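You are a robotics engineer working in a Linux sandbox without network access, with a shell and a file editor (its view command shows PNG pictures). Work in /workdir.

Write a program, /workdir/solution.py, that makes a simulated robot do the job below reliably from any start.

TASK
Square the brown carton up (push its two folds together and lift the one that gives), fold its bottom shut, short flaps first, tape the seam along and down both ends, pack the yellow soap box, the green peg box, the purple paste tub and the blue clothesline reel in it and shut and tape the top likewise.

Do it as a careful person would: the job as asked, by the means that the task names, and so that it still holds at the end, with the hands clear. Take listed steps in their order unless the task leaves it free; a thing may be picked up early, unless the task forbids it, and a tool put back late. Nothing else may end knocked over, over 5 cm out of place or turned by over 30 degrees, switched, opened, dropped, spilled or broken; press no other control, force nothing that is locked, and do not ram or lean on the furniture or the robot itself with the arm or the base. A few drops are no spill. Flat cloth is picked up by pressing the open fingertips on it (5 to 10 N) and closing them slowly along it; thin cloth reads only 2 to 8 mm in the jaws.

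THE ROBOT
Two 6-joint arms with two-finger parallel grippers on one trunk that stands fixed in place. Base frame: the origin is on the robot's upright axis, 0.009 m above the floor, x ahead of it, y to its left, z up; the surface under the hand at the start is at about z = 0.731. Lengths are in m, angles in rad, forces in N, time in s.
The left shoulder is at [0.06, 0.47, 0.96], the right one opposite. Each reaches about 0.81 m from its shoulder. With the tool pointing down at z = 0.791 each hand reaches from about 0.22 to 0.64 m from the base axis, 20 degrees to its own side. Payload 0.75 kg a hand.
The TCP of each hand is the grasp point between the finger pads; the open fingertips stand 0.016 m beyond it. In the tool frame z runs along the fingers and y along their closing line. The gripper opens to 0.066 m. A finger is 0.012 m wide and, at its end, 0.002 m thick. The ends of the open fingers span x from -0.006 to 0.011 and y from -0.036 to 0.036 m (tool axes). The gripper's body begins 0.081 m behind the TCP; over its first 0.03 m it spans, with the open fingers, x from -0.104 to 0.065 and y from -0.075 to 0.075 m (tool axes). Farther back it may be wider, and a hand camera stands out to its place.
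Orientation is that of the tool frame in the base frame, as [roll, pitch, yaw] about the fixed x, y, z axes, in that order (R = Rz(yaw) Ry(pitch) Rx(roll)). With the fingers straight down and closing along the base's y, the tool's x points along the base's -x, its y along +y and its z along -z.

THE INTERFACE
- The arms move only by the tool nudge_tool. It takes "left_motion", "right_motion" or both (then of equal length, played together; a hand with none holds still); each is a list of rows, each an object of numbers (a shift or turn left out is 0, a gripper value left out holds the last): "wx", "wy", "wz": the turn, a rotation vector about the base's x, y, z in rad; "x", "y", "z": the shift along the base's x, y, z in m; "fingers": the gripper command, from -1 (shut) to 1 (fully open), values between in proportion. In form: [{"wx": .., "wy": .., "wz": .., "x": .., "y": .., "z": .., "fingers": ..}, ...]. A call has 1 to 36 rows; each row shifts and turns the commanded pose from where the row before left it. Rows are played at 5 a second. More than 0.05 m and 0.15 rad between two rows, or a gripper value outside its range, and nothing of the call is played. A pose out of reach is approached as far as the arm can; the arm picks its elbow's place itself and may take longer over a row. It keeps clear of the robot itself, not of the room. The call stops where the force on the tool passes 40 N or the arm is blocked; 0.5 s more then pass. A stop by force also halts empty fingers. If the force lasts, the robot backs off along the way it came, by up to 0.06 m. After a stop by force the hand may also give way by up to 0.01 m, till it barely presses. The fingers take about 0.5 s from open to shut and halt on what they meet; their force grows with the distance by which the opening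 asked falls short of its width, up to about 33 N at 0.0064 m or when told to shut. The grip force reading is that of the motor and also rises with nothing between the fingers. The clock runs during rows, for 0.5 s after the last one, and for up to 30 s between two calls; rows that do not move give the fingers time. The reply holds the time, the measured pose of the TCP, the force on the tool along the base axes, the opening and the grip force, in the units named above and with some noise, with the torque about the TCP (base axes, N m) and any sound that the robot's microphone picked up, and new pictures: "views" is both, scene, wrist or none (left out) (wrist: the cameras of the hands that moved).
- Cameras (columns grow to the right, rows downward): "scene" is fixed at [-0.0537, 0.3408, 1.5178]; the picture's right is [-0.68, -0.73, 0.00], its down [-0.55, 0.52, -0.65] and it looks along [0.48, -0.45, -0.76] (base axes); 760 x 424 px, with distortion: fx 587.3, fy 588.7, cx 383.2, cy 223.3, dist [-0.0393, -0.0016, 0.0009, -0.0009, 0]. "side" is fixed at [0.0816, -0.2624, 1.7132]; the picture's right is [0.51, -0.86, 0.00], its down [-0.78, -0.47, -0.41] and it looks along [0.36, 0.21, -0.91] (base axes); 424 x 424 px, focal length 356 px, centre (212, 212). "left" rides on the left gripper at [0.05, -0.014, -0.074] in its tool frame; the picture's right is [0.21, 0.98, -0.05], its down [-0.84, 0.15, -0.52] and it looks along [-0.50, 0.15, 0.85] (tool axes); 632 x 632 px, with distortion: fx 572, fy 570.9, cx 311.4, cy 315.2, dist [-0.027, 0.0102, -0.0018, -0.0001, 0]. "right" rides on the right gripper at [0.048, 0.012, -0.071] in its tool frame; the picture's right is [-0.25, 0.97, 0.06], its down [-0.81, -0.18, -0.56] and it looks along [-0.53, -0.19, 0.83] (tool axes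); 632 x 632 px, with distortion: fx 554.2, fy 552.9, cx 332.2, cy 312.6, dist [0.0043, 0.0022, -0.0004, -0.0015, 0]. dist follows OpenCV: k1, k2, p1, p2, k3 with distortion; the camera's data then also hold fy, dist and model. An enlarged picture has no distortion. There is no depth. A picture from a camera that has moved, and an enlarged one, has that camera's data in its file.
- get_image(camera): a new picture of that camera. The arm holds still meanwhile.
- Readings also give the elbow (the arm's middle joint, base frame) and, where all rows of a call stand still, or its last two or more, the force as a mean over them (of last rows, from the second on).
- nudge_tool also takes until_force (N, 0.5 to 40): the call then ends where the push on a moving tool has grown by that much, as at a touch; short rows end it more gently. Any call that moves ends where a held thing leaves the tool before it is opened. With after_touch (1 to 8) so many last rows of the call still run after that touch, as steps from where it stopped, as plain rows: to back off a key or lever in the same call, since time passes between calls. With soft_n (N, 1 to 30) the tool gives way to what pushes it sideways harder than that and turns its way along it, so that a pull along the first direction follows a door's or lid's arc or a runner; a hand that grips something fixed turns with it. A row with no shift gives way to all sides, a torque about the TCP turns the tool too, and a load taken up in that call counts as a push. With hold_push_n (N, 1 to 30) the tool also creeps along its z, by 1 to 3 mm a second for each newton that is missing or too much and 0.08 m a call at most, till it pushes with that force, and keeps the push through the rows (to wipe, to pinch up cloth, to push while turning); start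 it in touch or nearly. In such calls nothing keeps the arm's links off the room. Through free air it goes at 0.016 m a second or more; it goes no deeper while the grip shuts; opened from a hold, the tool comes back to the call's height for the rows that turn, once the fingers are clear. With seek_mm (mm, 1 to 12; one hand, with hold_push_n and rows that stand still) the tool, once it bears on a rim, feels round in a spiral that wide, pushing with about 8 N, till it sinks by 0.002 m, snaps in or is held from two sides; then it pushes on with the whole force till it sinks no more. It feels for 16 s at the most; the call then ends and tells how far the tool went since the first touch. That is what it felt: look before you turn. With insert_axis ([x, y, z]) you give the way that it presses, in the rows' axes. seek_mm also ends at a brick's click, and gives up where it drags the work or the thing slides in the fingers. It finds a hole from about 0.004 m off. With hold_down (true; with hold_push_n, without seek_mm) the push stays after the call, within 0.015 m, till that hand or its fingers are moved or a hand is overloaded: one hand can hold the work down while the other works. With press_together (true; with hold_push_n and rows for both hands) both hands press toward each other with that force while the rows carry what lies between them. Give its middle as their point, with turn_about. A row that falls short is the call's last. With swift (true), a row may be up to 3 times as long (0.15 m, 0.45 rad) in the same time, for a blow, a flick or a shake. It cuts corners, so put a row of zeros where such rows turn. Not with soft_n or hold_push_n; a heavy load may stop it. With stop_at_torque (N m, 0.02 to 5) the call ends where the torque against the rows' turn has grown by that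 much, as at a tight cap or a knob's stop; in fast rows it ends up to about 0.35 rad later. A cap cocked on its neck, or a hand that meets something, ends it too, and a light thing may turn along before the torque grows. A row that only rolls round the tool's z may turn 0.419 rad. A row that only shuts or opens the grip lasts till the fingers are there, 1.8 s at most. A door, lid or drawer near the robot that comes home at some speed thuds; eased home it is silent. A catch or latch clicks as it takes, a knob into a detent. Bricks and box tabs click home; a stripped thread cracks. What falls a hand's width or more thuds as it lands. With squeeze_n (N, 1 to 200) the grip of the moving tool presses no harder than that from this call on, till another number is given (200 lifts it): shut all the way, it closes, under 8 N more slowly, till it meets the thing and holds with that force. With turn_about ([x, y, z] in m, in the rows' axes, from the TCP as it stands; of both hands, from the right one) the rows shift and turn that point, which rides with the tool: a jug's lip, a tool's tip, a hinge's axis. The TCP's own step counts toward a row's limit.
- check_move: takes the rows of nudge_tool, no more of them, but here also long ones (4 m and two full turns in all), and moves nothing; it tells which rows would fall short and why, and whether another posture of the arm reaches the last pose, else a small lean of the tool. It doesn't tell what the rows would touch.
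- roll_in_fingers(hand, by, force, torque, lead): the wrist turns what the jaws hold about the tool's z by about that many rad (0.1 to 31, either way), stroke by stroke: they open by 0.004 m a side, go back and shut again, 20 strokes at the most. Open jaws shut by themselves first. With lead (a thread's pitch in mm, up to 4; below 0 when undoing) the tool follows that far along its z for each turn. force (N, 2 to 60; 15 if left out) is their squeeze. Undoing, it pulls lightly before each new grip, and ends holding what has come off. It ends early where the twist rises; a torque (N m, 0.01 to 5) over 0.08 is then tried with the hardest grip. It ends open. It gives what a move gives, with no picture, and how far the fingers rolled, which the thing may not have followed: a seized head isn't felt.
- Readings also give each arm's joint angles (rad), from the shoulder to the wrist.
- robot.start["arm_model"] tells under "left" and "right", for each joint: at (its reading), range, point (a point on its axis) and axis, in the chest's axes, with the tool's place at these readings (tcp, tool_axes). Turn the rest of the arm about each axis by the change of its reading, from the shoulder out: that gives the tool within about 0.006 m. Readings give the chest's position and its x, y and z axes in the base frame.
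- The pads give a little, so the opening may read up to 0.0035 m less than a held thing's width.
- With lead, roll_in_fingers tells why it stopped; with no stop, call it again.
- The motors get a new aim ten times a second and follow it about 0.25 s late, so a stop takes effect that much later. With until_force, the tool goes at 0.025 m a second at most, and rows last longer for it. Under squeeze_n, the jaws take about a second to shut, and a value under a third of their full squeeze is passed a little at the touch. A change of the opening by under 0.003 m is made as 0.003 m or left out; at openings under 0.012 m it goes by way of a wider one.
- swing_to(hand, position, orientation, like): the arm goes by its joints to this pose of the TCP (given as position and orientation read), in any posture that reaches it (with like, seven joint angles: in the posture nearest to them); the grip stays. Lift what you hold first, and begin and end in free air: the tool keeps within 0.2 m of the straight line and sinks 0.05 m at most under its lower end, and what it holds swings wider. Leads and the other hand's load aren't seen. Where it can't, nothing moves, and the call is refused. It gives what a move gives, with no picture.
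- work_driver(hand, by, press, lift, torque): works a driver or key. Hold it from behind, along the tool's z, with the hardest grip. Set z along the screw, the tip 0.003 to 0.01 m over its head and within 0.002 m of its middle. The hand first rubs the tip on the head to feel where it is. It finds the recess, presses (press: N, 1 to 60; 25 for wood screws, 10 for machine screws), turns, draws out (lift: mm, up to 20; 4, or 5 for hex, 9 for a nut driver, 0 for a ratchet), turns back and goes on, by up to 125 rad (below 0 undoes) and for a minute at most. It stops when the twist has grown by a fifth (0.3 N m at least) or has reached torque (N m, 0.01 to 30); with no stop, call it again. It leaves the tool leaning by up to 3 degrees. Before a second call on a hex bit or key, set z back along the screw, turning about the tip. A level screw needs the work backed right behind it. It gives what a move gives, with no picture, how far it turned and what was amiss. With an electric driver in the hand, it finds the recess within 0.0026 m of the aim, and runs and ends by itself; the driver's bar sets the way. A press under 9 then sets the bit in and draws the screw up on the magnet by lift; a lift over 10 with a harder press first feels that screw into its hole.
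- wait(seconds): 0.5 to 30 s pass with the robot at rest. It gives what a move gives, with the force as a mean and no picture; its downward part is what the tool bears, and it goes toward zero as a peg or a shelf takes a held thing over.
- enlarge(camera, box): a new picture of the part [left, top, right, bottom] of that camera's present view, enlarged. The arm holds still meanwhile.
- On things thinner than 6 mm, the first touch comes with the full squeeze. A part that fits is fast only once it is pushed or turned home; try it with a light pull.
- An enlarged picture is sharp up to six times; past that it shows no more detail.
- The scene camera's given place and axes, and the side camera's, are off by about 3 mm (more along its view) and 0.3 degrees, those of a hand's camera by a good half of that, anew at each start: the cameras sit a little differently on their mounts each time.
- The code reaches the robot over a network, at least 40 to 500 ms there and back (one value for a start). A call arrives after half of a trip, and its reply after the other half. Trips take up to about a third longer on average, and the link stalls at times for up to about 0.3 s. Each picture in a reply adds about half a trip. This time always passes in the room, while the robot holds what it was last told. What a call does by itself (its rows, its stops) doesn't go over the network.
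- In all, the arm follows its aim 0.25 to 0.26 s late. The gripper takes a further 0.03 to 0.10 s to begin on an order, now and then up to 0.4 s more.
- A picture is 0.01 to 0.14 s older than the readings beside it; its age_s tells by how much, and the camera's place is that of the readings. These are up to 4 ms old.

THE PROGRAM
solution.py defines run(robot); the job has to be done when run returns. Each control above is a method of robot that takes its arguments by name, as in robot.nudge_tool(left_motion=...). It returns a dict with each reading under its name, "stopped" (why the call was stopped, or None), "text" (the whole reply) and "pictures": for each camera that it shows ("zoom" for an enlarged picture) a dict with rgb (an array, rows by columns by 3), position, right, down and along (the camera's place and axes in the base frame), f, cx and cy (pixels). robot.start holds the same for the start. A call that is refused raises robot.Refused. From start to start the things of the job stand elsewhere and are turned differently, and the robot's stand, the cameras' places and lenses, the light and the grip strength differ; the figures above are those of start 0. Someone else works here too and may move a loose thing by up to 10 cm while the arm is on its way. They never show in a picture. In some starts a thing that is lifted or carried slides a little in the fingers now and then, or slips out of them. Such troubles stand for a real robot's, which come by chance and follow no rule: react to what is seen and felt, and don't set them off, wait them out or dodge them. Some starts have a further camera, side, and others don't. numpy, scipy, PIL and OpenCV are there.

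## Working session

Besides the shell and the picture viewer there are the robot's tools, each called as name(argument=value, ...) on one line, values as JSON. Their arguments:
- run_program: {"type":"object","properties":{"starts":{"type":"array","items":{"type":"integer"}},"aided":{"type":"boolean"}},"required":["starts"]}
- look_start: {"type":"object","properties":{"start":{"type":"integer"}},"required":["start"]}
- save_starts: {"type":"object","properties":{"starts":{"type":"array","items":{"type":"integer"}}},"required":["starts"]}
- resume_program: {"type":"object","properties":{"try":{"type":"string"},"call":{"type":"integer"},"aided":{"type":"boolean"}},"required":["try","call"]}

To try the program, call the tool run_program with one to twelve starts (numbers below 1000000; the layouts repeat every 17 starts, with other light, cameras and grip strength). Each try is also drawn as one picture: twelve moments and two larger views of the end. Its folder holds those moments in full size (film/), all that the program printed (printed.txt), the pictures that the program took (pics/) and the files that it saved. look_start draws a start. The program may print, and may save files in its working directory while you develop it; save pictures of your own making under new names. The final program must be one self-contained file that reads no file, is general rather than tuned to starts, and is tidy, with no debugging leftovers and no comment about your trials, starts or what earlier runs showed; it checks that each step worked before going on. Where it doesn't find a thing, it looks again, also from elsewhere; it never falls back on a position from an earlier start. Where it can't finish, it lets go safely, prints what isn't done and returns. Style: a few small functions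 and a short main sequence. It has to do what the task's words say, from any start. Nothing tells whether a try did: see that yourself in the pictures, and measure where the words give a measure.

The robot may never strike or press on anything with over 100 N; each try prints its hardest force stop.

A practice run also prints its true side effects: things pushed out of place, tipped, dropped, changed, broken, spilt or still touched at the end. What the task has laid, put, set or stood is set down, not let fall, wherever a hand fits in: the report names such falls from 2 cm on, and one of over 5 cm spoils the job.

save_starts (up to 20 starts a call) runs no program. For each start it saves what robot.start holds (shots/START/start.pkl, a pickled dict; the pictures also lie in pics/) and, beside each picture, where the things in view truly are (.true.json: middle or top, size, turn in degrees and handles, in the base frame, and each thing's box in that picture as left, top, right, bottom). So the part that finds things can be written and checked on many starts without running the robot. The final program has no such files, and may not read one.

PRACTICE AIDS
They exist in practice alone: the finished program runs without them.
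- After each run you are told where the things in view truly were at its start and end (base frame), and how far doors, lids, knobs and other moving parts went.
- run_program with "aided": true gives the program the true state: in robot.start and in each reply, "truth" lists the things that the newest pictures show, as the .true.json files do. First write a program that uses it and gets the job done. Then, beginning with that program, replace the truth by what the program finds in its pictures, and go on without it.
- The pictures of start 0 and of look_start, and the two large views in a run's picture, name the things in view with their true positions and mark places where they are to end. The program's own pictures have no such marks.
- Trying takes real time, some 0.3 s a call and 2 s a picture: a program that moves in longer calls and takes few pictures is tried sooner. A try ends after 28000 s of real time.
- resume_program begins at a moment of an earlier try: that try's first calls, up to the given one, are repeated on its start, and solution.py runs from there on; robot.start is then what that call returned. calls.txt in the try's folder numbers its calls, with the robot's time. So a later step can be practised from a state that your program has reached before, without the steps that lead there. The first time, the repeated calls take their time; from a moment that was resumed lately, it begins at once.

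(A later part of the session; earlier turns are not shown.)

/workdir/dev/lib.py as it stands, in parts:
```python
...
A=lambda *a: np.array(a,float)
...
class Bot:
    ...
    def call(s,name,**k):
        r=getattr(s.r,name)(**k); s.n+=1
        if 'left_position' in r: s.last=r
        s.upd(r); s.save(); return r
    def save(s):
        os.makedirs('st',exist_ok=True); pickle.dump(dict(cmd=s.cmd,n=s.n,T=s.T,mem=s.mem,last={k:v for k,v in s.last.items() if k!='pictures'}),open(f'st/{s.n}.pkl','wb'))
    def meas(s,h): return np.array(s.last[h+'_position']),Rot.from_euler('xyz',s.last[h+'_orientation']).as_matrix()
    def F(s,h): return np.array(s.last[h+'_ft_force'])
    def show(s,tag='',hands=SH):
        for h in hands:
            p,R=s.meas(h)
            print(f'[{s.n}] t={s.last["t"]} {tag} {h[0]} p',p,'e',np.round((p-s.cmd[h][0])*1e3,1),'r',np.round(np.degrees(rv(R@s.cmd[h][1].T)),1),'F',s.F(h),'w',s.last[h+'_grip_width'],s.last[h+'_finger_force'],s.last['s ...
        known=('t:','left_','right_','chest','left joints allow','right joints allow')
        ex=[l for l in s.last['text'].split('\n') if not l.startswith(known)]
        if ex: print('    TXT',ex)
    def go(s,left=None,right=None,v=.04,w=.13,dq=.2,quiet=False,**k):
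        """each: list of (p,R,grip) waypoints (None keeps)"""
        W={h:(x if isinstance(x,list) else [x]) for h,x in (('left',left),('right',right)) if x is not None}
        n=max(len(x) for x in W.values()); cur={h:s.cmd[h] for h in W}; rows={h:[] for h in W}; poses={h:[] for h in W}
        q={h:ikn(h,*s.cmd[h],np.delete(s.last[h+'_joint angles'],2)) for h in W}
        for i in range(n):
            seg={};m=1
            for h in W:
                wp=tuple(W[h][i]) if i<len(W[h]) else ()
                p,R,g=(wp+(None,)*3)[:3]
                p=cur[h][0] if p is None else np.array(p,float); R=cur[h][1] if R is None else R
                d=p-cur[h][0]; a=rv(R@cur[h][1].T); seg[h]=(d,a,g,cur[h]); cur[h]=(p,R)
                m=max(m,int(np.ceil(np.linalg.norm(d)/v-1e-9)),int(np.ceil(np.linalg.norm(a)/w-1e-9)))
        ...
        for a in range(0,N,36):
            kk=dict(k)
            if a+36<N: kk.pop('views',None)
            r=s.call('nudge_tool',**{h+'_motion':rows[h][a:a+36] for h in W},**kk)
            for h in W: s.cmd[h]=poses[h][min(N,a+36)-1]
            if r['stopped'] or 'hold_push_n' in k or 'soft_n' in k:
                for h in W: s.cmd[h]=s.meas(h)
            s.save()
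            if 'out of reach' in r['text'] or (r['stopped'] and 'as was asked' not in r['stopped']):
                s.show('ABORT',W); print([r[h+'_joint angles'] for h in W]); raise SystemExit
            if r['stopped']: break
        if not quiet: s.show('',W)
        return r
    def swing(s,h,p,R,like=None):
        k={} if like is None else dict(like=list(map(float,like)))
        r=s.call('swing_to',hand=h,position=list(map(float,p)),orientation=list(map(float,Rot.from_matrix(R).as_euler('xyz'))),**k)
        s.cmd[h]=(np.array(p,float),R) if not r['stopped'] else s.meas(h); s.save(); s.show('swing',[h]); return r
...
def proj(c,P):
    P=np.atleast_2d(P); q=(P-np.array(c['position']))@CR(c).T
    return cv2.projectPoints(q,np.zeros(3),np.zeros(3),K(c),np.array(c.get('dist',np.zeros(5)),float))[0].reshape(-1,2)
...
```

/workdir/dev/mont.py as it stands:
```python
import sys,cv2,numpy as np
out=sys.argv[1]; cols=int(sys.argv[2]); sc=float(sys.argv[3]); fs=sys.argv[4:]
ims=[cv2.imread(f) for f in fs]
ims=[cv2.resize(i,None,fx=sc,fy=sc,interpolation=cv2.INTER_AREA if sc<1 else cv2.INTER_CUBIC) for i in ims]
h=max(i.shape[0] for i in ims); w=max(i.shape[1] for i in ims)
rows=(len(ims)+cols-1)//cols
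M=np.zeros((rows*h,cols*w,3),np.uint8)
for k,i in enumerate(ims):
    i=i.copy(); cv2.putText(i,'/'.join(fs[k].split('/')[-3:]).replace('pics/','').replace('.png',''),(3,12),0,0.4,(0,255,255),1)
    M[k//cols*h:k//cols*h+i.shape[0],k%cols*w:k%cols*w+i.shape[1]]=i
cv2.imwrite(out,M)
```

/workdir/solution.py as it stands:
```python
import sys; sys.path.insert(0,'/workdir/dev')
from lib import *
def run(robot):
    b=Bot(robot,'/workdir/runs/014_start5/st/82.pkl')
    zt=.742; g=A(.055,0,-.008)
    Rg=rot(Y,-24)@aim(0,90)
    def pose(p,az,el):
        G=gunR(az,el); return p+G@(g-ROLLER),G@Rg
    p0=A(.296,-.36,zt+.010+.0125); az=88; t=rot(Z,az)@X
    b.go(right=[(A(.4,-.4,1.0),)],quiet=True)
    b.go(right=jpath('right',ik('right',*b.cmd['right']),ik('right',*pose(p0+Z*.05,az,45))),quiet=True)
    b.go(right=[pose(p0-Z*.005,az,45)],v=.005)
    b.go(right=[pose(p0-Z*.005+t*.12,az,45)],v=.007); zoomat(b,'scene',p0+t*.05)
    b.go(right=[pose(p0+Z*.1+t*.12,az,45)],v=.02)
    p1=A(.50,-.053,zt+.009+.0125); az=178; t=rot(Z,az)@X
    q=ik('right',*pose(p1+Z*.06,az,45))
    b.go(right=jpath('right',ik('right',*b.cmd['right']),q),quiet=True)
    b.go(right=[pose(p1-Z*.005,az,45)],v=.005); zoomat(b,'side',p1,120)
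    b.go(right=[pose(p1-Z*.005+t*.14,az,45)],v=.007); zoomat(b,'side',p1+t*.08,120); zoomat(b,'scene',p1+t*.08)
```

View /workdir/pics/layouts.png

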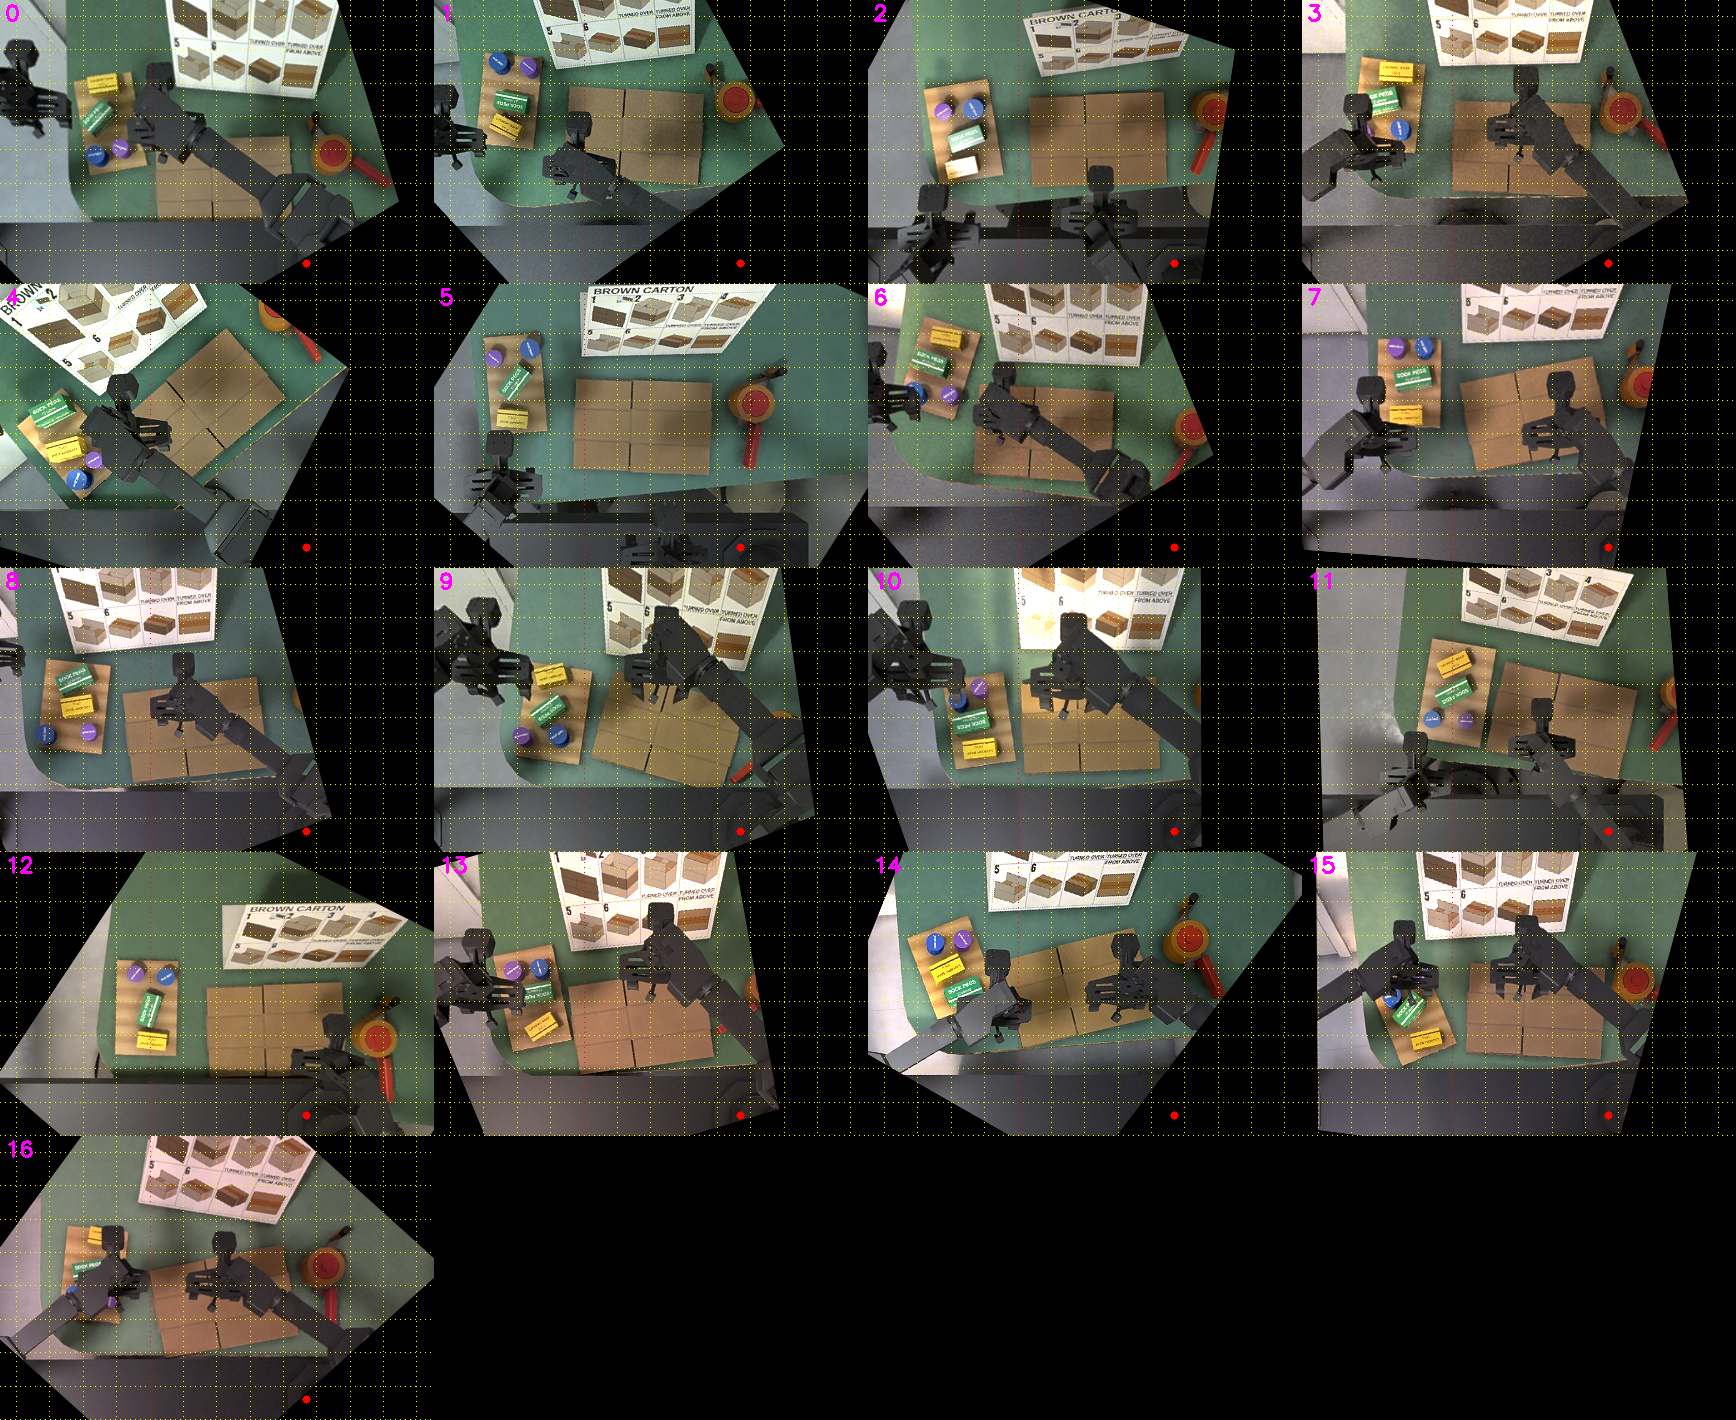

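```bash
cd /workdir && python3 dev/mont.py pics/a.png 2 1 runs/002_start0/pics/00[234]_zoom.png runs/003_start0/pics/006_zoom.png; cat runs/006_start16/solution.py; cat runs/006_start16/calls.txt | cut -c1-150; cat dev/sagfit.py
```

```text
import sys; sys.path.insert(0,'/workdir/dev')
from lib import *
def run(robot):
    b=Bot(robot)
    c=b.T['brown carton']; zt=c['foot_top_z'][0]; az=c['yaw']+90; C=rot(Z,az); o=A(*c['centre'][:2],zt)
    P=lambda x,y,z: o+C@A(x,y,z)
    RL=aim(az-90,62,90); RR=aim(az+90,64,-90)
    tip=lambda p,R: p-R[:,2]*.016
    def look(): b.pic('side'); b.carton()
    b.go(left=(tip(P(0,.135,.08),RL),RL,-1),right=(tip(P(0,-.305,.08),RR),RR,-1))
    b.go(left=(tip(P(0,.135,.0),RL),RL),right=(tip(P(0,-.305,.002),RR),RR),v=.02)
    b.go(left=(tip(P(0,.115,.0),RL),RL),right=(tip(P(0,-.278,.002),RR),RR),v=.01,views='both'); b.carton()
    arc=lambda a,r=.158: P(0,-.12-r*np.cos(np.radians(a)),.002+r*np.sin(np.radians(a)))
    b.go(right=[(tip(arc(a),RR),RR) for a in range(0,21,2)],v=.01); look()
    b.go(right=[(tip(arc(a),RR),RR) for a in range(22,41,2)],v=.01); look()
    b.go(right=[(tip(arc(a),RR),RR) for a in range(42,71,2)],v=.01,views='both'); look()
    b.go(right=[(tip(arc(a),RR),RR) for a in range(70,20,-5)],v=.02,views='scene'); look()
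    b.call('wait',seconds=20); look()
1 5.2 s nudge_tool
2 6.8 s nudge_tool
3 8.2 s nudge_tool
4 11.4 s nudge_tool
5 11.6 s get_image
6 14.5 s nudge_tool
7 14.7 s get_image
8 18.5 s nudge_tool
9 18.9 s get_image
10 21.7 s nudge_tool
11 22.1 s get_image
12 42.9 s wait
13 43.1 s get_image
import sys; sys.path.insert(0,'/workdir/dev')
from lib import *
D=pickle.load(open(sys.argv[1],'rb'))
def jac(h,q,f):
    return np.array([(f(fk(h,q+1e-5*e))-f(fk(h,q)))/1e-5 for e in np.eye(6)])
for h in SH:
    d=[x for x in D if x[0]==h]
    E=np.array([ik(h,*x[4])-x[2] for x in d]); S=np.array([np.clip((x[2]-x[1])/.02,-1,1) for x in d])
    Ge=np.array([jac(h,x[2],lambda o:o[2][2]) for x in d]); Gw=np.array([jac(h,x[2],lambda o:o[3][2]) for x in d])
    Gz=np.array([jac(h,x[2],lambda o:o[1][2,2]) for x in d]); Gx=np.array([jac(h,x[2],lambda o:o[1][2,0]) for x in d])
    print(h,'joint read vs ik',np.mean([ik(h,*x[4])-x[3] for x in d],0))
    for j in range(6):
        M=np.c_[np.ones(len(d)),S[:,j],Ge[:,j],Gw[:,j],Gz[:,j],Gx[:,j]]; M[np.abs(M)<1e-5]=0
        c=np.linalg.lstsq(M,E[:,j],rcond=None)[0]; print(j,c,'sd',E[:,j].std().round(4),'res',(M@c-E[:,j]).std().round(4))
    T=[]
    for x in d:
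        q=ik(h,*x[4]); R0=fk(h,q)[1]
        Jv=jac(h,q,lambda o:o[0]); Jw=jac(h,q,lambda o:rv(o[1]@R0.T)); T.append(Jv@x[5]+Jw@np.array(x[6]))
    T=np.array(T)
    for j in range(6):
        M=np.c_[T[:,j],Ge[:,j],Gw[:,j],Gz[:,j],Gx[:,j]]; M[np.abs(M)<1e-5]=0
        c=np.linalg.lstsq(M,E[:,j],rcond=None)[0]; print('  K',j,c,'tau sd',T[:,j].std().round(2),'res',(M@c-E[:,j]).std().round(4))
        M[:,0]=S[:,j]; c=np.linalg.lstsq(M,E[:,j],rcond=None)[0]; print('     S',c,'res',(M@c-E[:,j]).std().round(4))
```

View /workdir/pics/a.png

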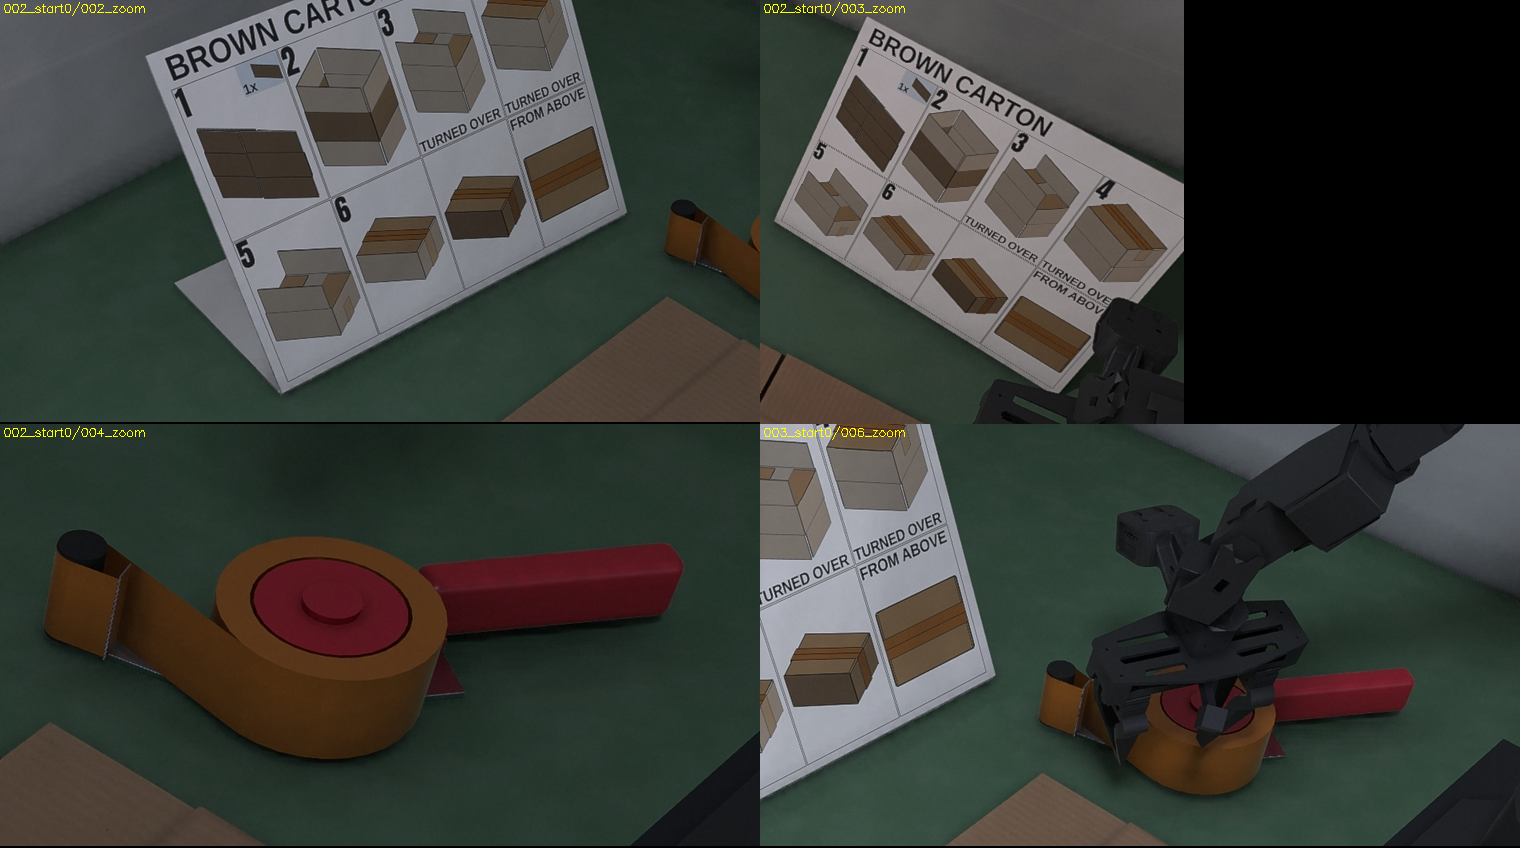

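```bash
cd /workdir && cat > dev/core.py <<'EOF'
import itertools

import cv2
import numpy as np
from scipy import ndimage, optimize
from scipy.spatial.transform import Rotation

# ---------------------------------------------------------------- geometry

X, Y, Z = np.eye(3)
HANDS = ('left', 'right')


class Failed(Exception):
    """A step could not be done or did not work."""


def vec(*values):
    return np.array(values, float)


def unit(v):
    return np.asarray(v, float) / np.linalg.norm(v, axis=-1, keepdims=True)


def rot(axis, degrees):
    return Rotation.from_rotvec(unit(axis) * np.radians(degrees)).as_matrix()


def rotvec(R):
    return Rotation.from_matrix(R).as_rotvec()


def pose(p=(0, 0, 0), R=np.eye(3)):
    """4 x 4 transforms from positions and rotations."""
    T = np.zeros(np.broadcast_shapes(np.shape(p)[:-1], np.shape(R)[:-2]) + (4, 4))
    T[..., :3, :3], T[..., :3, 3], T[..., 3, 3] = R, p, 1
    return T


def place(T, points):
    return np.asarray(points, float) @ T[:3, :3].T + T[:3, 3]


def aim(azimuth, down, roll=0):
    """Tool axes with the fingers toward `azimuth` and `down` degrees below level; at roll 0 its x is underneath."""
    return rot(Z, azimuth) @ rot(Y, 90 + down) @ rot(Z, roll)


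def tip_at(p, R):
    """The tool pose that has the fingertips at p."""
    return pose(np.asarray(p, float) - .016 * R[:, 2], R)


def blend(A, B, s):
    """Poses at the fractions s of the straight way from A to B."""
    s = np.asarray(s, float)[:, None]
    turn = Rotation.from_rotvec(s * rotvec(B[:3, :3] @ A[:3, :3].T)).as_matrix()
    return pose(A[:3, 3] + s * (B[:3, 3] - A[:3, 3]), turn @ A[:3, :3])


def block(T, low, high):
    """An obstacle: the box between two corners, given in the frame T."""
    return T @ pose((vec(*low) + high) / 2), (vec(*high) - low) / 2


def block_distance(points, blocks):
    """Signed distance from each point to the nearest block."""
    best = np.full(points.shape[:-1], 1.)
    for T, half in blocks:
        d = np.abs((points - T[:3, 3]) @ T[:3, :3]) - half
        best = np.minimum(best, np.linalg.norm(np.maximum(d, 0), axis=-1) + np.minimum(d.max(-1), 0))
    return best


# ---------------------------------------------------------------- arms

UPPER, FORE, HAND, CRANK = .3058, .3, .1998, .1966
LIMITS = np.array([[-3., -1.78, .12, -3., -1.79, -3.], [3., 1.19, 3.05, 3., 2.15, 3.]])
FRICTION = vec(.005, .0085, .0085, .0016, .0025, .004)
PALM = np.array([[x, y, -.098, .021] for x in (-.012, .012) for y in (-.056, -.02, .02, .056)]
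                + [[-.092, 0, -.112, .033], [-.05, 0, -.125, .025], [0, 0, -.135, .038], [0, 0, -.17, .036]])
FINGER = np.array([[0, .002, .011, .005], [0, .005, -.002, .009], [0, .007, -.02, .014],
                   [-.015, .009, -.043, .016], [.015, .009, -.043, .016], [0, .008, -.068, .02]])


def turn_about(axis, angles):
    return Rotation.from_rotvec(np.reshape(angles, (-1, 1)) * axis).as_matrix().reshape(np.shape(angles) + (3, 3))


class Arm:
    """Kinematics, droop and outline of one arm, and where it was last sent."""

    def __init__(self, name):
        self.name = name
        self.side = 1 if name == 'left' else -1
        self.shoulder = vec(.06, .47 * self.side, .96)
        self.signs = vec(-self.side, 1, 1, -self.side, 1, -self.side)
        self.q = self.sent = None
        self.lead = np.zeros(6)
        self.opening = .066
        self.load, self.mass, self.mass_at = np.zeros((0, 4)), 0., np.zeros(3)

    def links(self, q):
        """Tool pose, elbow and wrist at the joint angles q."""
        base = turn_about(Z, q[..., 0])
        elbow = self.shoulder + UPPER * (base @ turn_about(Y, q[..., 1] + CRANK))[..., 2]
        fore = base @ turn_about(Y, q[..., 1] + q[..., 2])
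        wrist = elbow + FORE * fore[..., 2]
        R = fore @ turn_about(Z, q[..., 3]) @ turn_about(Y, q[..., 4]) @ turn_about(Z, q[..., 5])
        return pose(wrist + HAND * R[..., 2], R), elbow, wrist

    def tool(self, q=None):
        return self.links(self.q if q is None else q)[0]

    def postures(self, T):
        """Both wrist postures for each tool pose; NaN where it is out of reach."""
        d = T[..., :3, 3] - HAND * T[..., :3, 2] - self.shoulder
        r = np.linalg.norm(d, axis=-1)
        near = np.clip(r, .1, UPPER + FORE - .004)
        waist, slope = np.arctan2(d[..., 1], d[..., 0]), np.arccos(d[..., 2] / r)
        upper = slope - np.arccos((UPPER ** 2 + near ** 2 - FORE ** 2) / (2 * UPPER * near)) - CRANK
        fore = slope + np.arccos((FORE ** 2 + near ** 2 - UPPER ** 2) / (2 * FORE * near))
        M = np.swapaxes(turn_about(Z, waist) @ turn_about(Y, fore), -1, -2) @ T[..., :3, :3]
        bend = np.where(r == near, np.arccos(np.clip(M[..., 2, 2], -1, 1)), np.nan)
        return np.stack([np.stack([waist, upper, fore - upper, np.arctan2(s * M[..., 1, 2], s * M[..., 0, 2]), s * bend,
                                   np.arctan2(s * M[..., 2, 1], -s * M[..., 2, 0])], -1) for s in (1, -1)], -2)

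    def trace(self, poses, q):
        """The joint path that follows the poses without a jump from q on, or None."""
        options = self.postures(poses)
        if np.isnan(options).any():
            return None
        path = []
        for pair in options:
            steps = (pair - q + np.pi) % (2 * np.pi) - np.pi
            q = q + steps[np.argmin(np.abs(steps).sum(1))]
            path.append(q)
        path = np.array(path)
        return path if (path > LIMITS[0]).all() and (path < LIMITS[1]).all() else None

    def droop(self, q):
        """How far the soft joints yield to the weight of the arm and of its load."""
        def heights(q):
            T, elbow, wrist = self.links(q)
            return .027 * elbow[..., 2] + .033 * wrist[..., 2] + .007 * T[..., 2, 2], T[..., 2, :] @ np.r_[self.mass_at, 1]
        own, load = (np.array(heights(q[..., None, :] + 1e-5 * np.eye(6))) - np.array(heights(q))[..., None]) / 1e-5
        return -own - load * self.mass * 9.81 * vec(0, .006, .006, .02, .02, .03)

    def balls(self, q, opening=None):
        """Centres and radii of balls that cover the fingers, the hand, its load and the arm."""
        half = (self.opening if opening is None else opening) / 2
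        fingers = [(FINGER + [0, half, 0, 0]) * [1, s, 1, 1] for s in (1, -1)]
        local = np.vstack(fingers + [PALM, [[.052, -.013 * self.side, -.078, .016]], self.load])
        T, elbow, wrist = self.links(np.atleast_2d(q))
        centres = np.einsum('nij,kj->nki', T[:, :3, :3], local[:, :3]) + T[:, None, :3, 3]
        s = np.linspace(0, 1, 7)[:, None]
        limbs = [wrist[:, None] * (1 - s) + elbow[:, None] * s, elbow[:, None] * (1 - s[1:4]) + self.shoulder * s[1:4]]
        return np.concatenate([centres] + limbs, 1), np.r_[local[:, 3], np.full(10, .04)]


def gap(balls, blocks, other=None):
    """Least clearance, at each point of a path, from the blocks and from the other arm's balls."""
    centres, radii = balls
    least = (block_distance(centres, blocks) - radii).min(1)
    if other is not None:
        apart = np.linalg.norm(centres[:, :, None] - other[0][:, None], axis=-1) - radii[:, None] - other[1]
        least = np.minimum(least, apart.min((1, 2)) - .01)
    return least


def fine(strokes):
    """Cuts the hands' equally long lists of poses into short steps; also gives the indices of the corners."""
    out = {hand: [poses[0][None]] for hand, poses in strokes.items()}
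    corners = [0]
    for i in range(1, len(next(iter(strokes.values())))):
        size = max(max(np.linalg.norm(s[i][:3, 3] - s[i - 1][:3, 3]) / .012,
                       np.linalg.norm(rotvec(s[i][:3, :3] @ s[i - 1][:3, :3].T)) / .06) for s in strokes.values())
        n = int(size) + 1
        for hand, s in strokes.items():
            out[hand].append(blend(s[i - 1], s[i], np.arange(1, n + 1) / n))
        corners.append(corners[-1] + n)
    return {hand: np.concatenate(parts) for hand, parts in out.items()}, corners


class Motion:
    """Plans and plays the motions of both arms."""

    def __init__(self, robot):
        self.robot = robot
        self.reply = robot.start
        self.arms = {hand: Arm(hand) for hand in HANDS}
        self.random = np.random.default_rng(0)
        for hand in HANDS:
            self.resync(hand)

    def call(self, name, **arguments):
        reply = getattr(self.robot, name)(**arguments)
        if 'left_position' in reply:
            self.reply = reply
        return reply

    def measured(self, hand):
        return pose(self.reply[hand + '_position'], Rotation.from_euler('xyz', self.reply[hand + '_orientation']).as_matrix())

    def joints(self, hand):
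        return np.delete(self.reply[hand + '_joint angles'], 2) * self.arms[hand].signs

    def force(self, hand):
        return vec(*self.reply[hand + '_ft_force'])

    def width(self, hand):
        return self.reply[hand + '_grip_width']

    def tool(self, hand):
        return self.arms[hand].tool()

    def other(self, hand):
        arm = self.arms[HANDS[hand == 'left']]
        return arm.balls(arm.q)

    def resync(self, hand):
        """After a stop the arm's command is where it was measured."""
        arm = self.arms[hand]
        arm.q, arm.sent, arm.lead = self.joints(hand), self.measured(hand), np.zeros(6)

    def play(self, paths, corners=None, speed=.2, grip=None, **options):
        """Plays equally long joint paths, leading them by the joints' droop and friction. False if it was stopped."""
        cost = 1e-6
        for hand, path in paths.items():
            T = self.arms[hand].tool(path)
            turn = np.linalg.norm(rotvec(T[1:, :3, :3] @ np.swapaxes(T[:-1, :3, :3], 1, 2)), axis=1)
            shift = np.linalg.norm(np.diff(T[:, :3, 3], axis=0), axis=1)
            cost = np.maximum(cost, np.max([shift / min(speed / 5, .034), turn / min(speed * 1.2, .1),
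                                            np.abs(np.diff(path, axis=0)).max(1) / .12], 0))
        clock = np.r_[0, np.cumsum(cost)]
        marks = clock[[0, -1] if corners is None else corners]
        ticks = np.concatenate([np.linspace(a, b, int(b - a) + 2)[1:] for a, b in zip(marks, marks[1:])])
        steps = {hand: np.array([np.interp(ticks, clock, joint) for joint in path.T]).T for hand, path in paths.items()}
        for part in np.array_split(np.arange(len(ticks)), (len(ticks) + 35) // 36):
            rows = {hand + '_motion': [self.row(hand, q, (grip or {}).get(hand)) for q in steps[hand][part]] for hand in paths}
            reply = self.call('nudge_tool', **rows, **options)
            if reply['stopped'] or 'out of reach' in reply['text']:
                for hand in paths:
                    self.resync(hand)
                return False
        return True

    def row(self, hand, q, opening):
        """The row of nudge_tool that takes the arm on to q."""
        arm = self.arms[hand]
        arm.lead = np.clip(arm.lead + .7 * (q - arm.q), -FRICTION, FRICTION)
        T = arm.tool(q - arm.droop(q) + arm.lead)
        values = np.r_[T[:3, 3] - arm.sent[:3, 3], rotvec(T[:3, :3] @ arm.sent[:3, :3].T)]
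        row = dict(zip(('x', 'y', 'z', 'wx', 'wy', 'wz'), map(float, values)))
        arm.q, arm.sent = q, T
        if opening is not None:
            arm.opening, row['fingers'] = opening, float(np.clip(opening / .033 - 1, -1, 1))
        return row

    def move(self, strokes, speed=.12, **options):
        """Straight moves through the given poses, both hands in step. False if it was stopped."""
        poses, corners = fine({hand: [self.tool(hand)] + list(stroke) for hand, stroke in strokes.items()})
        paths = {hand: self.arms[hand].trace(poses[hand], self.arms[hand].q) for hand in poses}
        if any(path is None for path in paths.values()):
            raise Failed('a pose is out of reach')
        return self.play(paths, corners, speed, **options)

    def grip(self, openings, **options):
        rows = {hand + '_motion': [self.row(hand, self.arms[hand].q, w) for _ in range(3)] for hand, w in openings.items()}
        self.call('nudge_tool', **rows, **options)

    def choose(self, hand, candidates, blocks, opening=None, other=None, enough=.025):
        """Of (cost, stroke) pairs, the stroke that the arm follows best; gives its cost, poses and joint path."""
        arm, best = self.arms[hand], (np.inf, None, None)
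        for cost, stroke in sorted(candidates, key=lambda c: c[0]):
            if cost >= best[0]:
                break
            poses = fine({hand: stroke})[0][hand]
            for q in arm.postures(poses[0]):
                path = arm.trace(poses, q)
                if path is None:
                    continue
                total = (cost + 20 * max(0, .15 - np.min([path - LIMITS[0], LIMITS[1] - path]))
                         + 4 * max(0, np.abs(np.diff(path, axis=0)).max(initial=0) - .2) + .05 * np.abs(q - arm.q).max()
                         + 100 * max(0, np.linalg.norm(arm.links(path)[2] - arm.shoulder, axis=1).max() - .58))
                if total < best[0]:
                    total += 200 * max(0, enough - gap(arm.balls(path, opening), blocks, other).min())
                if total < best[0]:
                    best = total, stroke, path
        return best

    def route(self, hand, goal, blocks):
        """A joint path to the posture `goal` that keeps clear of the blocks and of the other arm."""
        arm, other = self.arms[hand], self.other(hand)
        ends = np.array([arm.q, goal])
        spare = gap(arm.balls(ends), blocks, other)

        def line(a, b):
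            return np.linspace(a, b, int(np.max(np.abs(b - a) / vec(.03, .03, .04, .08, .08, .1))) + 2)

        def free(a, b):
            path = line(a, b)
            away = np.abs((path[:, None] - ends) * vec(1, 1, 1, .4, .4, .4)).max(2)
            needed = np.minimum(.03, (spare - .003 + .06 * away).min(1))
            return all((gap(arm.balls(path[k::4]), blocks, other) > needed[k::4]).all() for k in (0, 2, 1, 3) if k < len(path))

        trees = [[(arm.q,)], [(goal,)]]
        chain = (arm.q, goal) if free(arm.q, goal) else None
        for attempt in range(1500):
            if chain:
                return np.concatenate([line(a, b) for a, b in zip(chain, chain[1:])])
            grown, far = trees[attempt % 2], trees[1 - attempt % 2]
            q = ends[0] + np.repeat(self.random.random(2), 3) * (ends[1] - ends[0]) - vec(0, .3, .1, 0, 0, 0)
            q = np.clip(q + self.random.normal(size=6) * vec(.2, .2, .2, .3, .4, .3) * min(2.5, .5 + attempt / 80), *LIMITS)
            branch = min(grown, key=lambda b: np.linalg.norm(b[-1] - q) + .3 * len(b))
            q = next((p for p in (q, (q + 2 * branch[-1]) / 3) if free(branch[-1], p)), None)
            if q is not None:
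                grown.append(branch + (q,))
                twig = min(far, key=lambda b: np.linalg.norm(b[-1] - q))
                if free(q, twig[-1]):
                    chain = (grown[-1] + twig[::-1])[::-1 if attempt % 2 else 1]
        raise Failed(f'the {hand} arm finds no free way')

    def travel(self, hand, goal, blocks, speed=.2):
        """Takes the arm through free air to the posture `goal`."""
        for _ in range(3):
            arrived = self.play({hand: self.route(hand, goal, blocks)}, speed=speed)
            if arrived and np.abs(self.joints(hand) - goal).max() < .8:
                return
            self.arms[hand].q = self.joints(hand)
        raise Failed(f'the {hand} arm does not get to its place')
EOF
cat > dev/dbg.py <<'EOF'
import pickle, os, json, time
from core import *
np.set_printoptions(precision=4,suppress=True,linewidth=220)
from lib import proj, rays, onz, imsave, load
class Dev(Motion):
    """Motion with logging, truth and resume state"""
    def __init__(s,robot,state=None):
        s.n=0; s.T={}; s.mem={}; s.verbose=True
        Motion.__init__(s,robot)
        if state:
            import glob
            run,n=state; f=glob.glob(f'/workdir/runs/{run}*/st/{n}.pkl')[0]
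            d=pickle.load(open(f,'rb')); s.n=d['n']; s.T=d['T']; s.mem=d['mem']
            for h in HANDS: s.arms[h].__dict__.update(d['arms'][h])
        else:
            for k in('scene','side'):
                c=robot.start['pictures'].get(k)
                if c: s.mem[k]={a:v for a,v in c.items() if a!='rgb'}; s.mem[k]['shape']=c['rgb'].shape[:2]
        s.upd(robot.start)
    def upd(s,r):
        for t in r.get('truth') or []: s.T[t['name']]=dict(t,n=s.n)
    def save(s):
        os.makedirs('st',exist_ok=True)
        pickle.dump(dict(n=s.n,T=s.T,mem=s.mem,arms={h:a.__dict__ for h,a in s.arms.items()},reply={k:v for k,v in s.reply.items() if k!='pictures'}),open(f'st/{s.n}.pkl','wb'))
    def call(s,name,**k):
        s.save()
        r=Motion.call(s,name,**k); s.n+=1; s.upd(r); s.save()
        known=('t:','left_','right_','chest','left joints allow','right joints allow')
        ex=[l for l in r['text'].split('\n') if not l.startswith(known)] if name not in('get_image','enlarge') else []
        if ex or r.get('stopped'): print(f'   [{s.n}] TXT',r.get('stopped'),[e[:200] for e in ex])
        return r
    def show(s,tag='',hands=HANDS):
        for h in hands:
            M=s.measured(h); T=s.tool(h)
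            print(f'[{s.n}] t={s.reply["t"]:.0f} {tag} {h[0]} p',M[:3,3].round(3),'e',np.round((M[:3,3]-T[:3,3])*1e3),'r',np.round(np.degrees(rotvec(M[:3,:3]@T[:3,:3].T)),1),'F',s.force(h),'w',s.width(h))
    def pic(s,cam): return s.call('get_image',camera=cam)['pictures'][cam]
    def zoomat(s,cam,p,w=220):
        c=s.mem[cam]; H,W=c['shape']; h=w*H/W; u=proj(c,p)[0]; x=np.clip(u[0]-w/2,0,W-w); y=np.clip(u[1]-h/2,0,H-h)
        return s.call('enlarge',camera=cam,box=[int(v) for v in (x,y,x+w,y+h)])['pictures']['zoom']
    def carton(s,cam=None):
        if cam: s.pic(cam)
        o=[]
        for k,t in s.T.items():
            if t['n']!=s.n: continue
            if 'now' in t: o.append(f"{k[13:].replace(' flap','').replace(' bottom','B').replace(' top','T').replace(' wall','W')}={t['now']:.0f}")
            elif k in('brown carton',): o.append(f" c:{t.get('centre',t.get('top'))} y{t['yaw']} t{t.get('tilt')}")
        print('    ',s.n,' '.join(sorted(o)))
    def sync(s):
        for h,a in s.arms.items():
            T=a.tool(a.q-a.droop(a.q))
            s.call('swing_to',hand=h,position=list(map(float,T[:3,3])),orientation=list(map(float,Rotation.from_matrix(T[:3,:3]).as_euler('xyz'))),like=list(map(float,np.insert(a.q*a.signs,2,0))))
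            a.sent=T
    def room(s):
        """obstacles from truth"""
        zt=s.mem.setdefault('zt',s.T['goods board']['foot_top_z'][0])
        B=[block(np.eye(4),(0,-1.2,zt-.2),(1.5,1.2,zt)),block(np.eye(4),(-.3,-.62,.5),(.178,.62,.835))]
        for k in('yellow soap box','green peg box','purple paste tub','blue clothesline reel','goods board'):
            t=s.T[k]; B.append((pose(t['centre'],rot(Z,t['yaw'])),vec(*t['size'])/2))
        t=s.T['carton leaflet']; L=pose((*t['centre'][:2],zt),rot(Z,(t['yaw']+180)%180-90))
        B.append(block(L@pose((-t['size'][1]/2,0,0),rot(Y,np.degrees(np.arctan2(.14,.265)))),(0,-.21,0),(.02,.21,.3)))
        return B
EOF
python3 - <<'EOF'
import sys,pickle,time; sys.path.insert(0,'/workdir/dev')
from dbg import *
d=pickle.load(open('/workdir/shots/5/start.pkl','rb'))
class R: start=d
m=Motion(R)
for h in HANDS:
    a=m.arms[h]; print(a.q, a.tool()[:3,3], d[h+'_position'], a.postures(a.tool()), a.droop(a.q))
import json,glob
for f in glob.glob('/workdir/shots/5/pics/*side*.true.json'):
    t=json.load(open(f))
    for x in (t if isinstance(t,list) else t['things']): 
        if 'flap' not in x['name']: print(x)
print(d['arm_model']['left'])
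EOF
cat runs/014_start5/solution.py
```

```text
[-0.735  0.236  1.421 -0.002  1.508 -0.731] [0.3731 0.1864 1.0121] [0.3736, 0.1865, 1.0123] [[-0.735   0.236   1.421  -0.002   1.508  -0.731 ]
 [-0.735   0.236   1.421   3.1396 -1.508   2.4106]] [-0.      0.0174  0.0097  0.     -0.0002 -0.    ]
[1.049 0.234 1.246 0.    1.684 1.045] [ 0.2703 -0.1042  1.0653] [0.2699, -0.1044, 1.0656] [[ 1.049   0.234   1.246   0.      1.684   1.045 ]
 [ 1.049   0.234   1.246  -3.1416 -1.684  -2.0966]] [-0.      0.0174  0.0097 -0.     -0.0002 -0.    ]
{'name': 'brown carton', 'centre': [0.429, -0.085, 0.744], 'size': [0.24, 0.101, 0.004], 'yaw': -92.0, 'tilt': 0, 'foot_top_z': [0.742, 0.746]}
{'name': 'yellow soap box', 'centre': [0.455, 0.213, 0.772], 'size': [0.088, 0.049, 0.033], 'yaw': 85.0, 'tilt': 0, 'foot_top_z': [0.755, 0.788], 'box': [276, 297, 312, 339]}
{'name': 'brown carton inside', 'top': [0.385, -0.084, 0.831], 'size': [0.228, 0.158], 'yaw': -92.0}
{'name': 'green peg box', 'centre': [0.558, 0.206, 0.774], 'size': [0.098, 0.051, 0.037], 'yaw': -37.0, 'tilt': 0, 'foot_top_z': [0.755, 0.792], 'box': [238, 325, 280, 351]}
{'name': 'purple paste tub', 'centre': [0.629, 0.265, 0.774], 'size': [0.049, 0.049, 0.037], 'yaw': 51.0, 'tilt': 0, 'foot_top_z': [0.755, 0.792], 'box': [238, 364, 259, 388]}
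{'name': 'blue clothesline reel', 'centre': [0.656, 0.163, 0.774], 'size': [0.057, 0.057, 0.037], 'yaw': 21.0, 'tilt': 0, 'foot_top_z': [0.755, 0.792], 'box': [205, 332, 228, 357]}
{'name': 'goods board', 'centre': [0.553, 0.207, 0.749], 'size': [0.166, 0.292, 0.013], 'yaw': -85.0, 'tilt': 0, 'foot_top_z': [0.742, 0.755], 'box': [195, 276, 320, 402]}
{'name': 'brown carton left wall', 'centre': [0.431, -0.05, 0.751], 'moves': 'turns', 'axis': [-1.0, 0.04, 0.0], 'pivot': [0.428, -0.135, 0.752], 'now': 2.0, 'shut_open': [90.0, 0.0], 'box': [214, 195, 275, 264]}
{'name': 'brown carton back wall', 'centre': [0.423, -0.255, 0.754], 'moves': 'turns', 'axis': [-1.0, 0.04, 0.0], 'pivot': [0.419, -0.375, 0.752], 'now': 178.0, 'shut_open': [90.0, 0.0], 'box': [171, 127, 244, 212]}
{'at': [0.73461, 0.23614, 0.0, 1.42017, 0.00122, 1.50744, 0.73112], 'range': [[-3.05433, 3.05433], [-1.81514, 1.22173], [0.0, 0.0], [0.03491, 3.10669], [-3.05433, 3.05433], [-1.8326, 2.19911], [-3.05433, 3.05433]], 'point': [[0.06, 0.47, -0.048], [0.06, 0.47, 0.0], [0.06, 0.47, 0.0], [0.1551, 0.3841, 0.2777], [0.3029, 0.2506, 0.2606], [0.3769, 0.1838, 0.2521], [0.3751, 0.1852, 0.1474]], 'axis': [[0.0, 0.0, -1.0], [0.6703, 0.7421, 0.0], [0.0, 0.0, 0.0], [0.6703, 0.7421, 0.0], [-0.7394, 0.6678, 0.0855], [0.6702, 0.7422, -0.0011], [0.0172, -0.014, 0.9998]], 'slides': [False, False, False, False, False, False, False], 'tcp': [0.3735, 0.1866, 0.0524], 'tool_axes': [[-0.9999, 0.0025, 0.0164], [0.0028, 0.9999, 0.0139], [-0.0164, 0.014, -0.9998]]}
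import sys; sys.path.insert(0,'/workdir/dev')
from lib import *
def run(robot):
    b=Bot(robot); cams(b)
    def look():
        b.pic('side'); t=b.T['red tape gun']; print('    gun',t['n']==b.n,t['centre'],t['yaw'],'tilt',t['tilt'],t['handles']); return t
    b.swing('left',A(.38,.4,1.0),aim(0,90)); b.swing('right',A(.33,-.4,.95),aim(0,90))
    rng=np.random.default_rng(0); D=[]
    for i in range(70):
        W={}
        for h,sg in (('left',1),('right',-1)):
            while 1:
                p=A(rng.uniform(.25,.48),sg*rng.uniform(.13,.6),rng.uniform(.9,1.1)); az=np.degrees(np.arctan2(p[1]-.47*sg,p[0]-.06))
                R=aim(az+rng.uniform(-30,30),rng.uniform(45,100),rng.uniform(-60,60)); q=ik(h,p,R)
                if q is not None and .4<q[4]<2.1 and abs(q[3])<1.5 and q[2]<2.5: break
            W[h]=jpath(h,ik(h,*b.cmd[h]),q,.15); D.append([h,ik(h,*b.cmd[h]),q])
        b.go(**W,quiet=True)
        for d in D[-2:]: d+=[np.delete(b.last[d[0]+'_joint angles'],2),b.meas(d[0]),b.F(d[0]),b.last[d[0]+'_torque']]
    pickle.dump(D,open('sag.pkl','wb'))
    b.go(left=(A(.38,.4,1.0),aim(0,90)),right=(A(.33,-.4,.95),aim(0,90)),quiet=True)
    for al,gx,dz in ((18,.07,-.003),(8,.07,-.003),(25,.068,-.003)):
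        t=look(); G=rot(Z,t['yaw']); h=A(*t['handles'][0]); print('TEST',al,gx,dz)
        g=A(gx,0,0); g0=A(.04,0,0); Rg=rot(Y,-al)@aim(0,90)
        b.go(right=(h+G@g0+Z*.08,G@Rg,.3),quiet=True)
        b.go(right=[(h+G@g0+Z*dz,G@Rg),(None,None,-.05),(None,)],v=.006,quiet=True)
        b.go(right=(h+G@g+Z*dz,G@Rg),v=.005); print(b.last['right_joint angles'])
        b.go(right=[(None,None,-1),(None,),(None,)]); t=look(); print('   rel',G.T@(b.meas('right')[0]-t['handles'][0]))
        b.go(right=[(h+G@g+Z*.12,G@Rg),(None,),(None,),(None,)],v=.02,views='wrist'); look()
        b.go(right=(h+G@g+Z*.003,G@Rg),v=.007,quiet=True)
        b.go(right=[(None,None,.3),(None,),(None,),(h+G@g0+Z*.1,),(A(.33,-.4,.95),aim(0,90))],quiet=True)
```

```bash
cd /workdir && cat >> dev/dbg.py <<'EOF'
    def goto(s,h,T,extra=(),opening=None,then=()):
        B=s.room()+list(extra)
        c,st,path=s.choose(h,[(0,[T]+list(then))],B,opening)
        if path is None: raise Failed('unreachable '+h)
        print('   goto',h,'cost',round(c,2),path[0].round(2))
        if opening is not None and opening!=s.arms[h].opening: s.grip({h:opening})
        s.travel(h,path[0],B)
EOF
cat > solution.py <<'EOF'
import sys; sys.path.insert(0,'/workdir/dev')
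from dbg import *
def run(robot):
    m=Dev(robot); m.sync(); m.show('sync')
    c=m.T['brown carton']; zt=c['foot_top_z'][0]; az=c['yaw']+90; C=pose((*c['centre'][:2],zt),rot(Z,az))
    P=lambda x,y,z,R: C@tip_at((x,y,z),R)
    RL=aim(-90,62,90); RR=aim(90,64,-90)
    m.goto('left',P(0,.135,.08,RL),opening=0); m.goto('right',P(0,-.305,.08,RR),opening=0); m.show()
    m.move(dict(left=[P(0,.135,.004,RL)],right=[P(0,-.305,.004,RR)]),.05); m.show()
    m.move(dict(left=[P(0,.118,.003,RL)],right=[P(0,-.283,.004,RR)]),.05); m.show(); m.carton('side')
    arc=lambda a,r=.163,dy=0: P(0,-.12+dy-r*np.cos(np.radians(a)),.004+r*np.sin(np.radians(a)),RR)
    m.move(dict(right=[arc(a) for a in range(0,31,5)]),.05); m.show(); m.carton('side')
    m.move(dict(right=[arc(a,.163-.0003*(a-30),-(a-30)*.002) for a in range(35,81,5)],left=[P(0,.118-(a-30)*.002,.003,RL) for a in range(35,81,5)]),.08); m.show(); m.carton('side')
    m.move(dict(right=[arc(a,.148,-.1) for a in range(85,101,5)]),.08,views='scene'); m.show(); m.carton('side')
EOF
```

```text
(no output)
```

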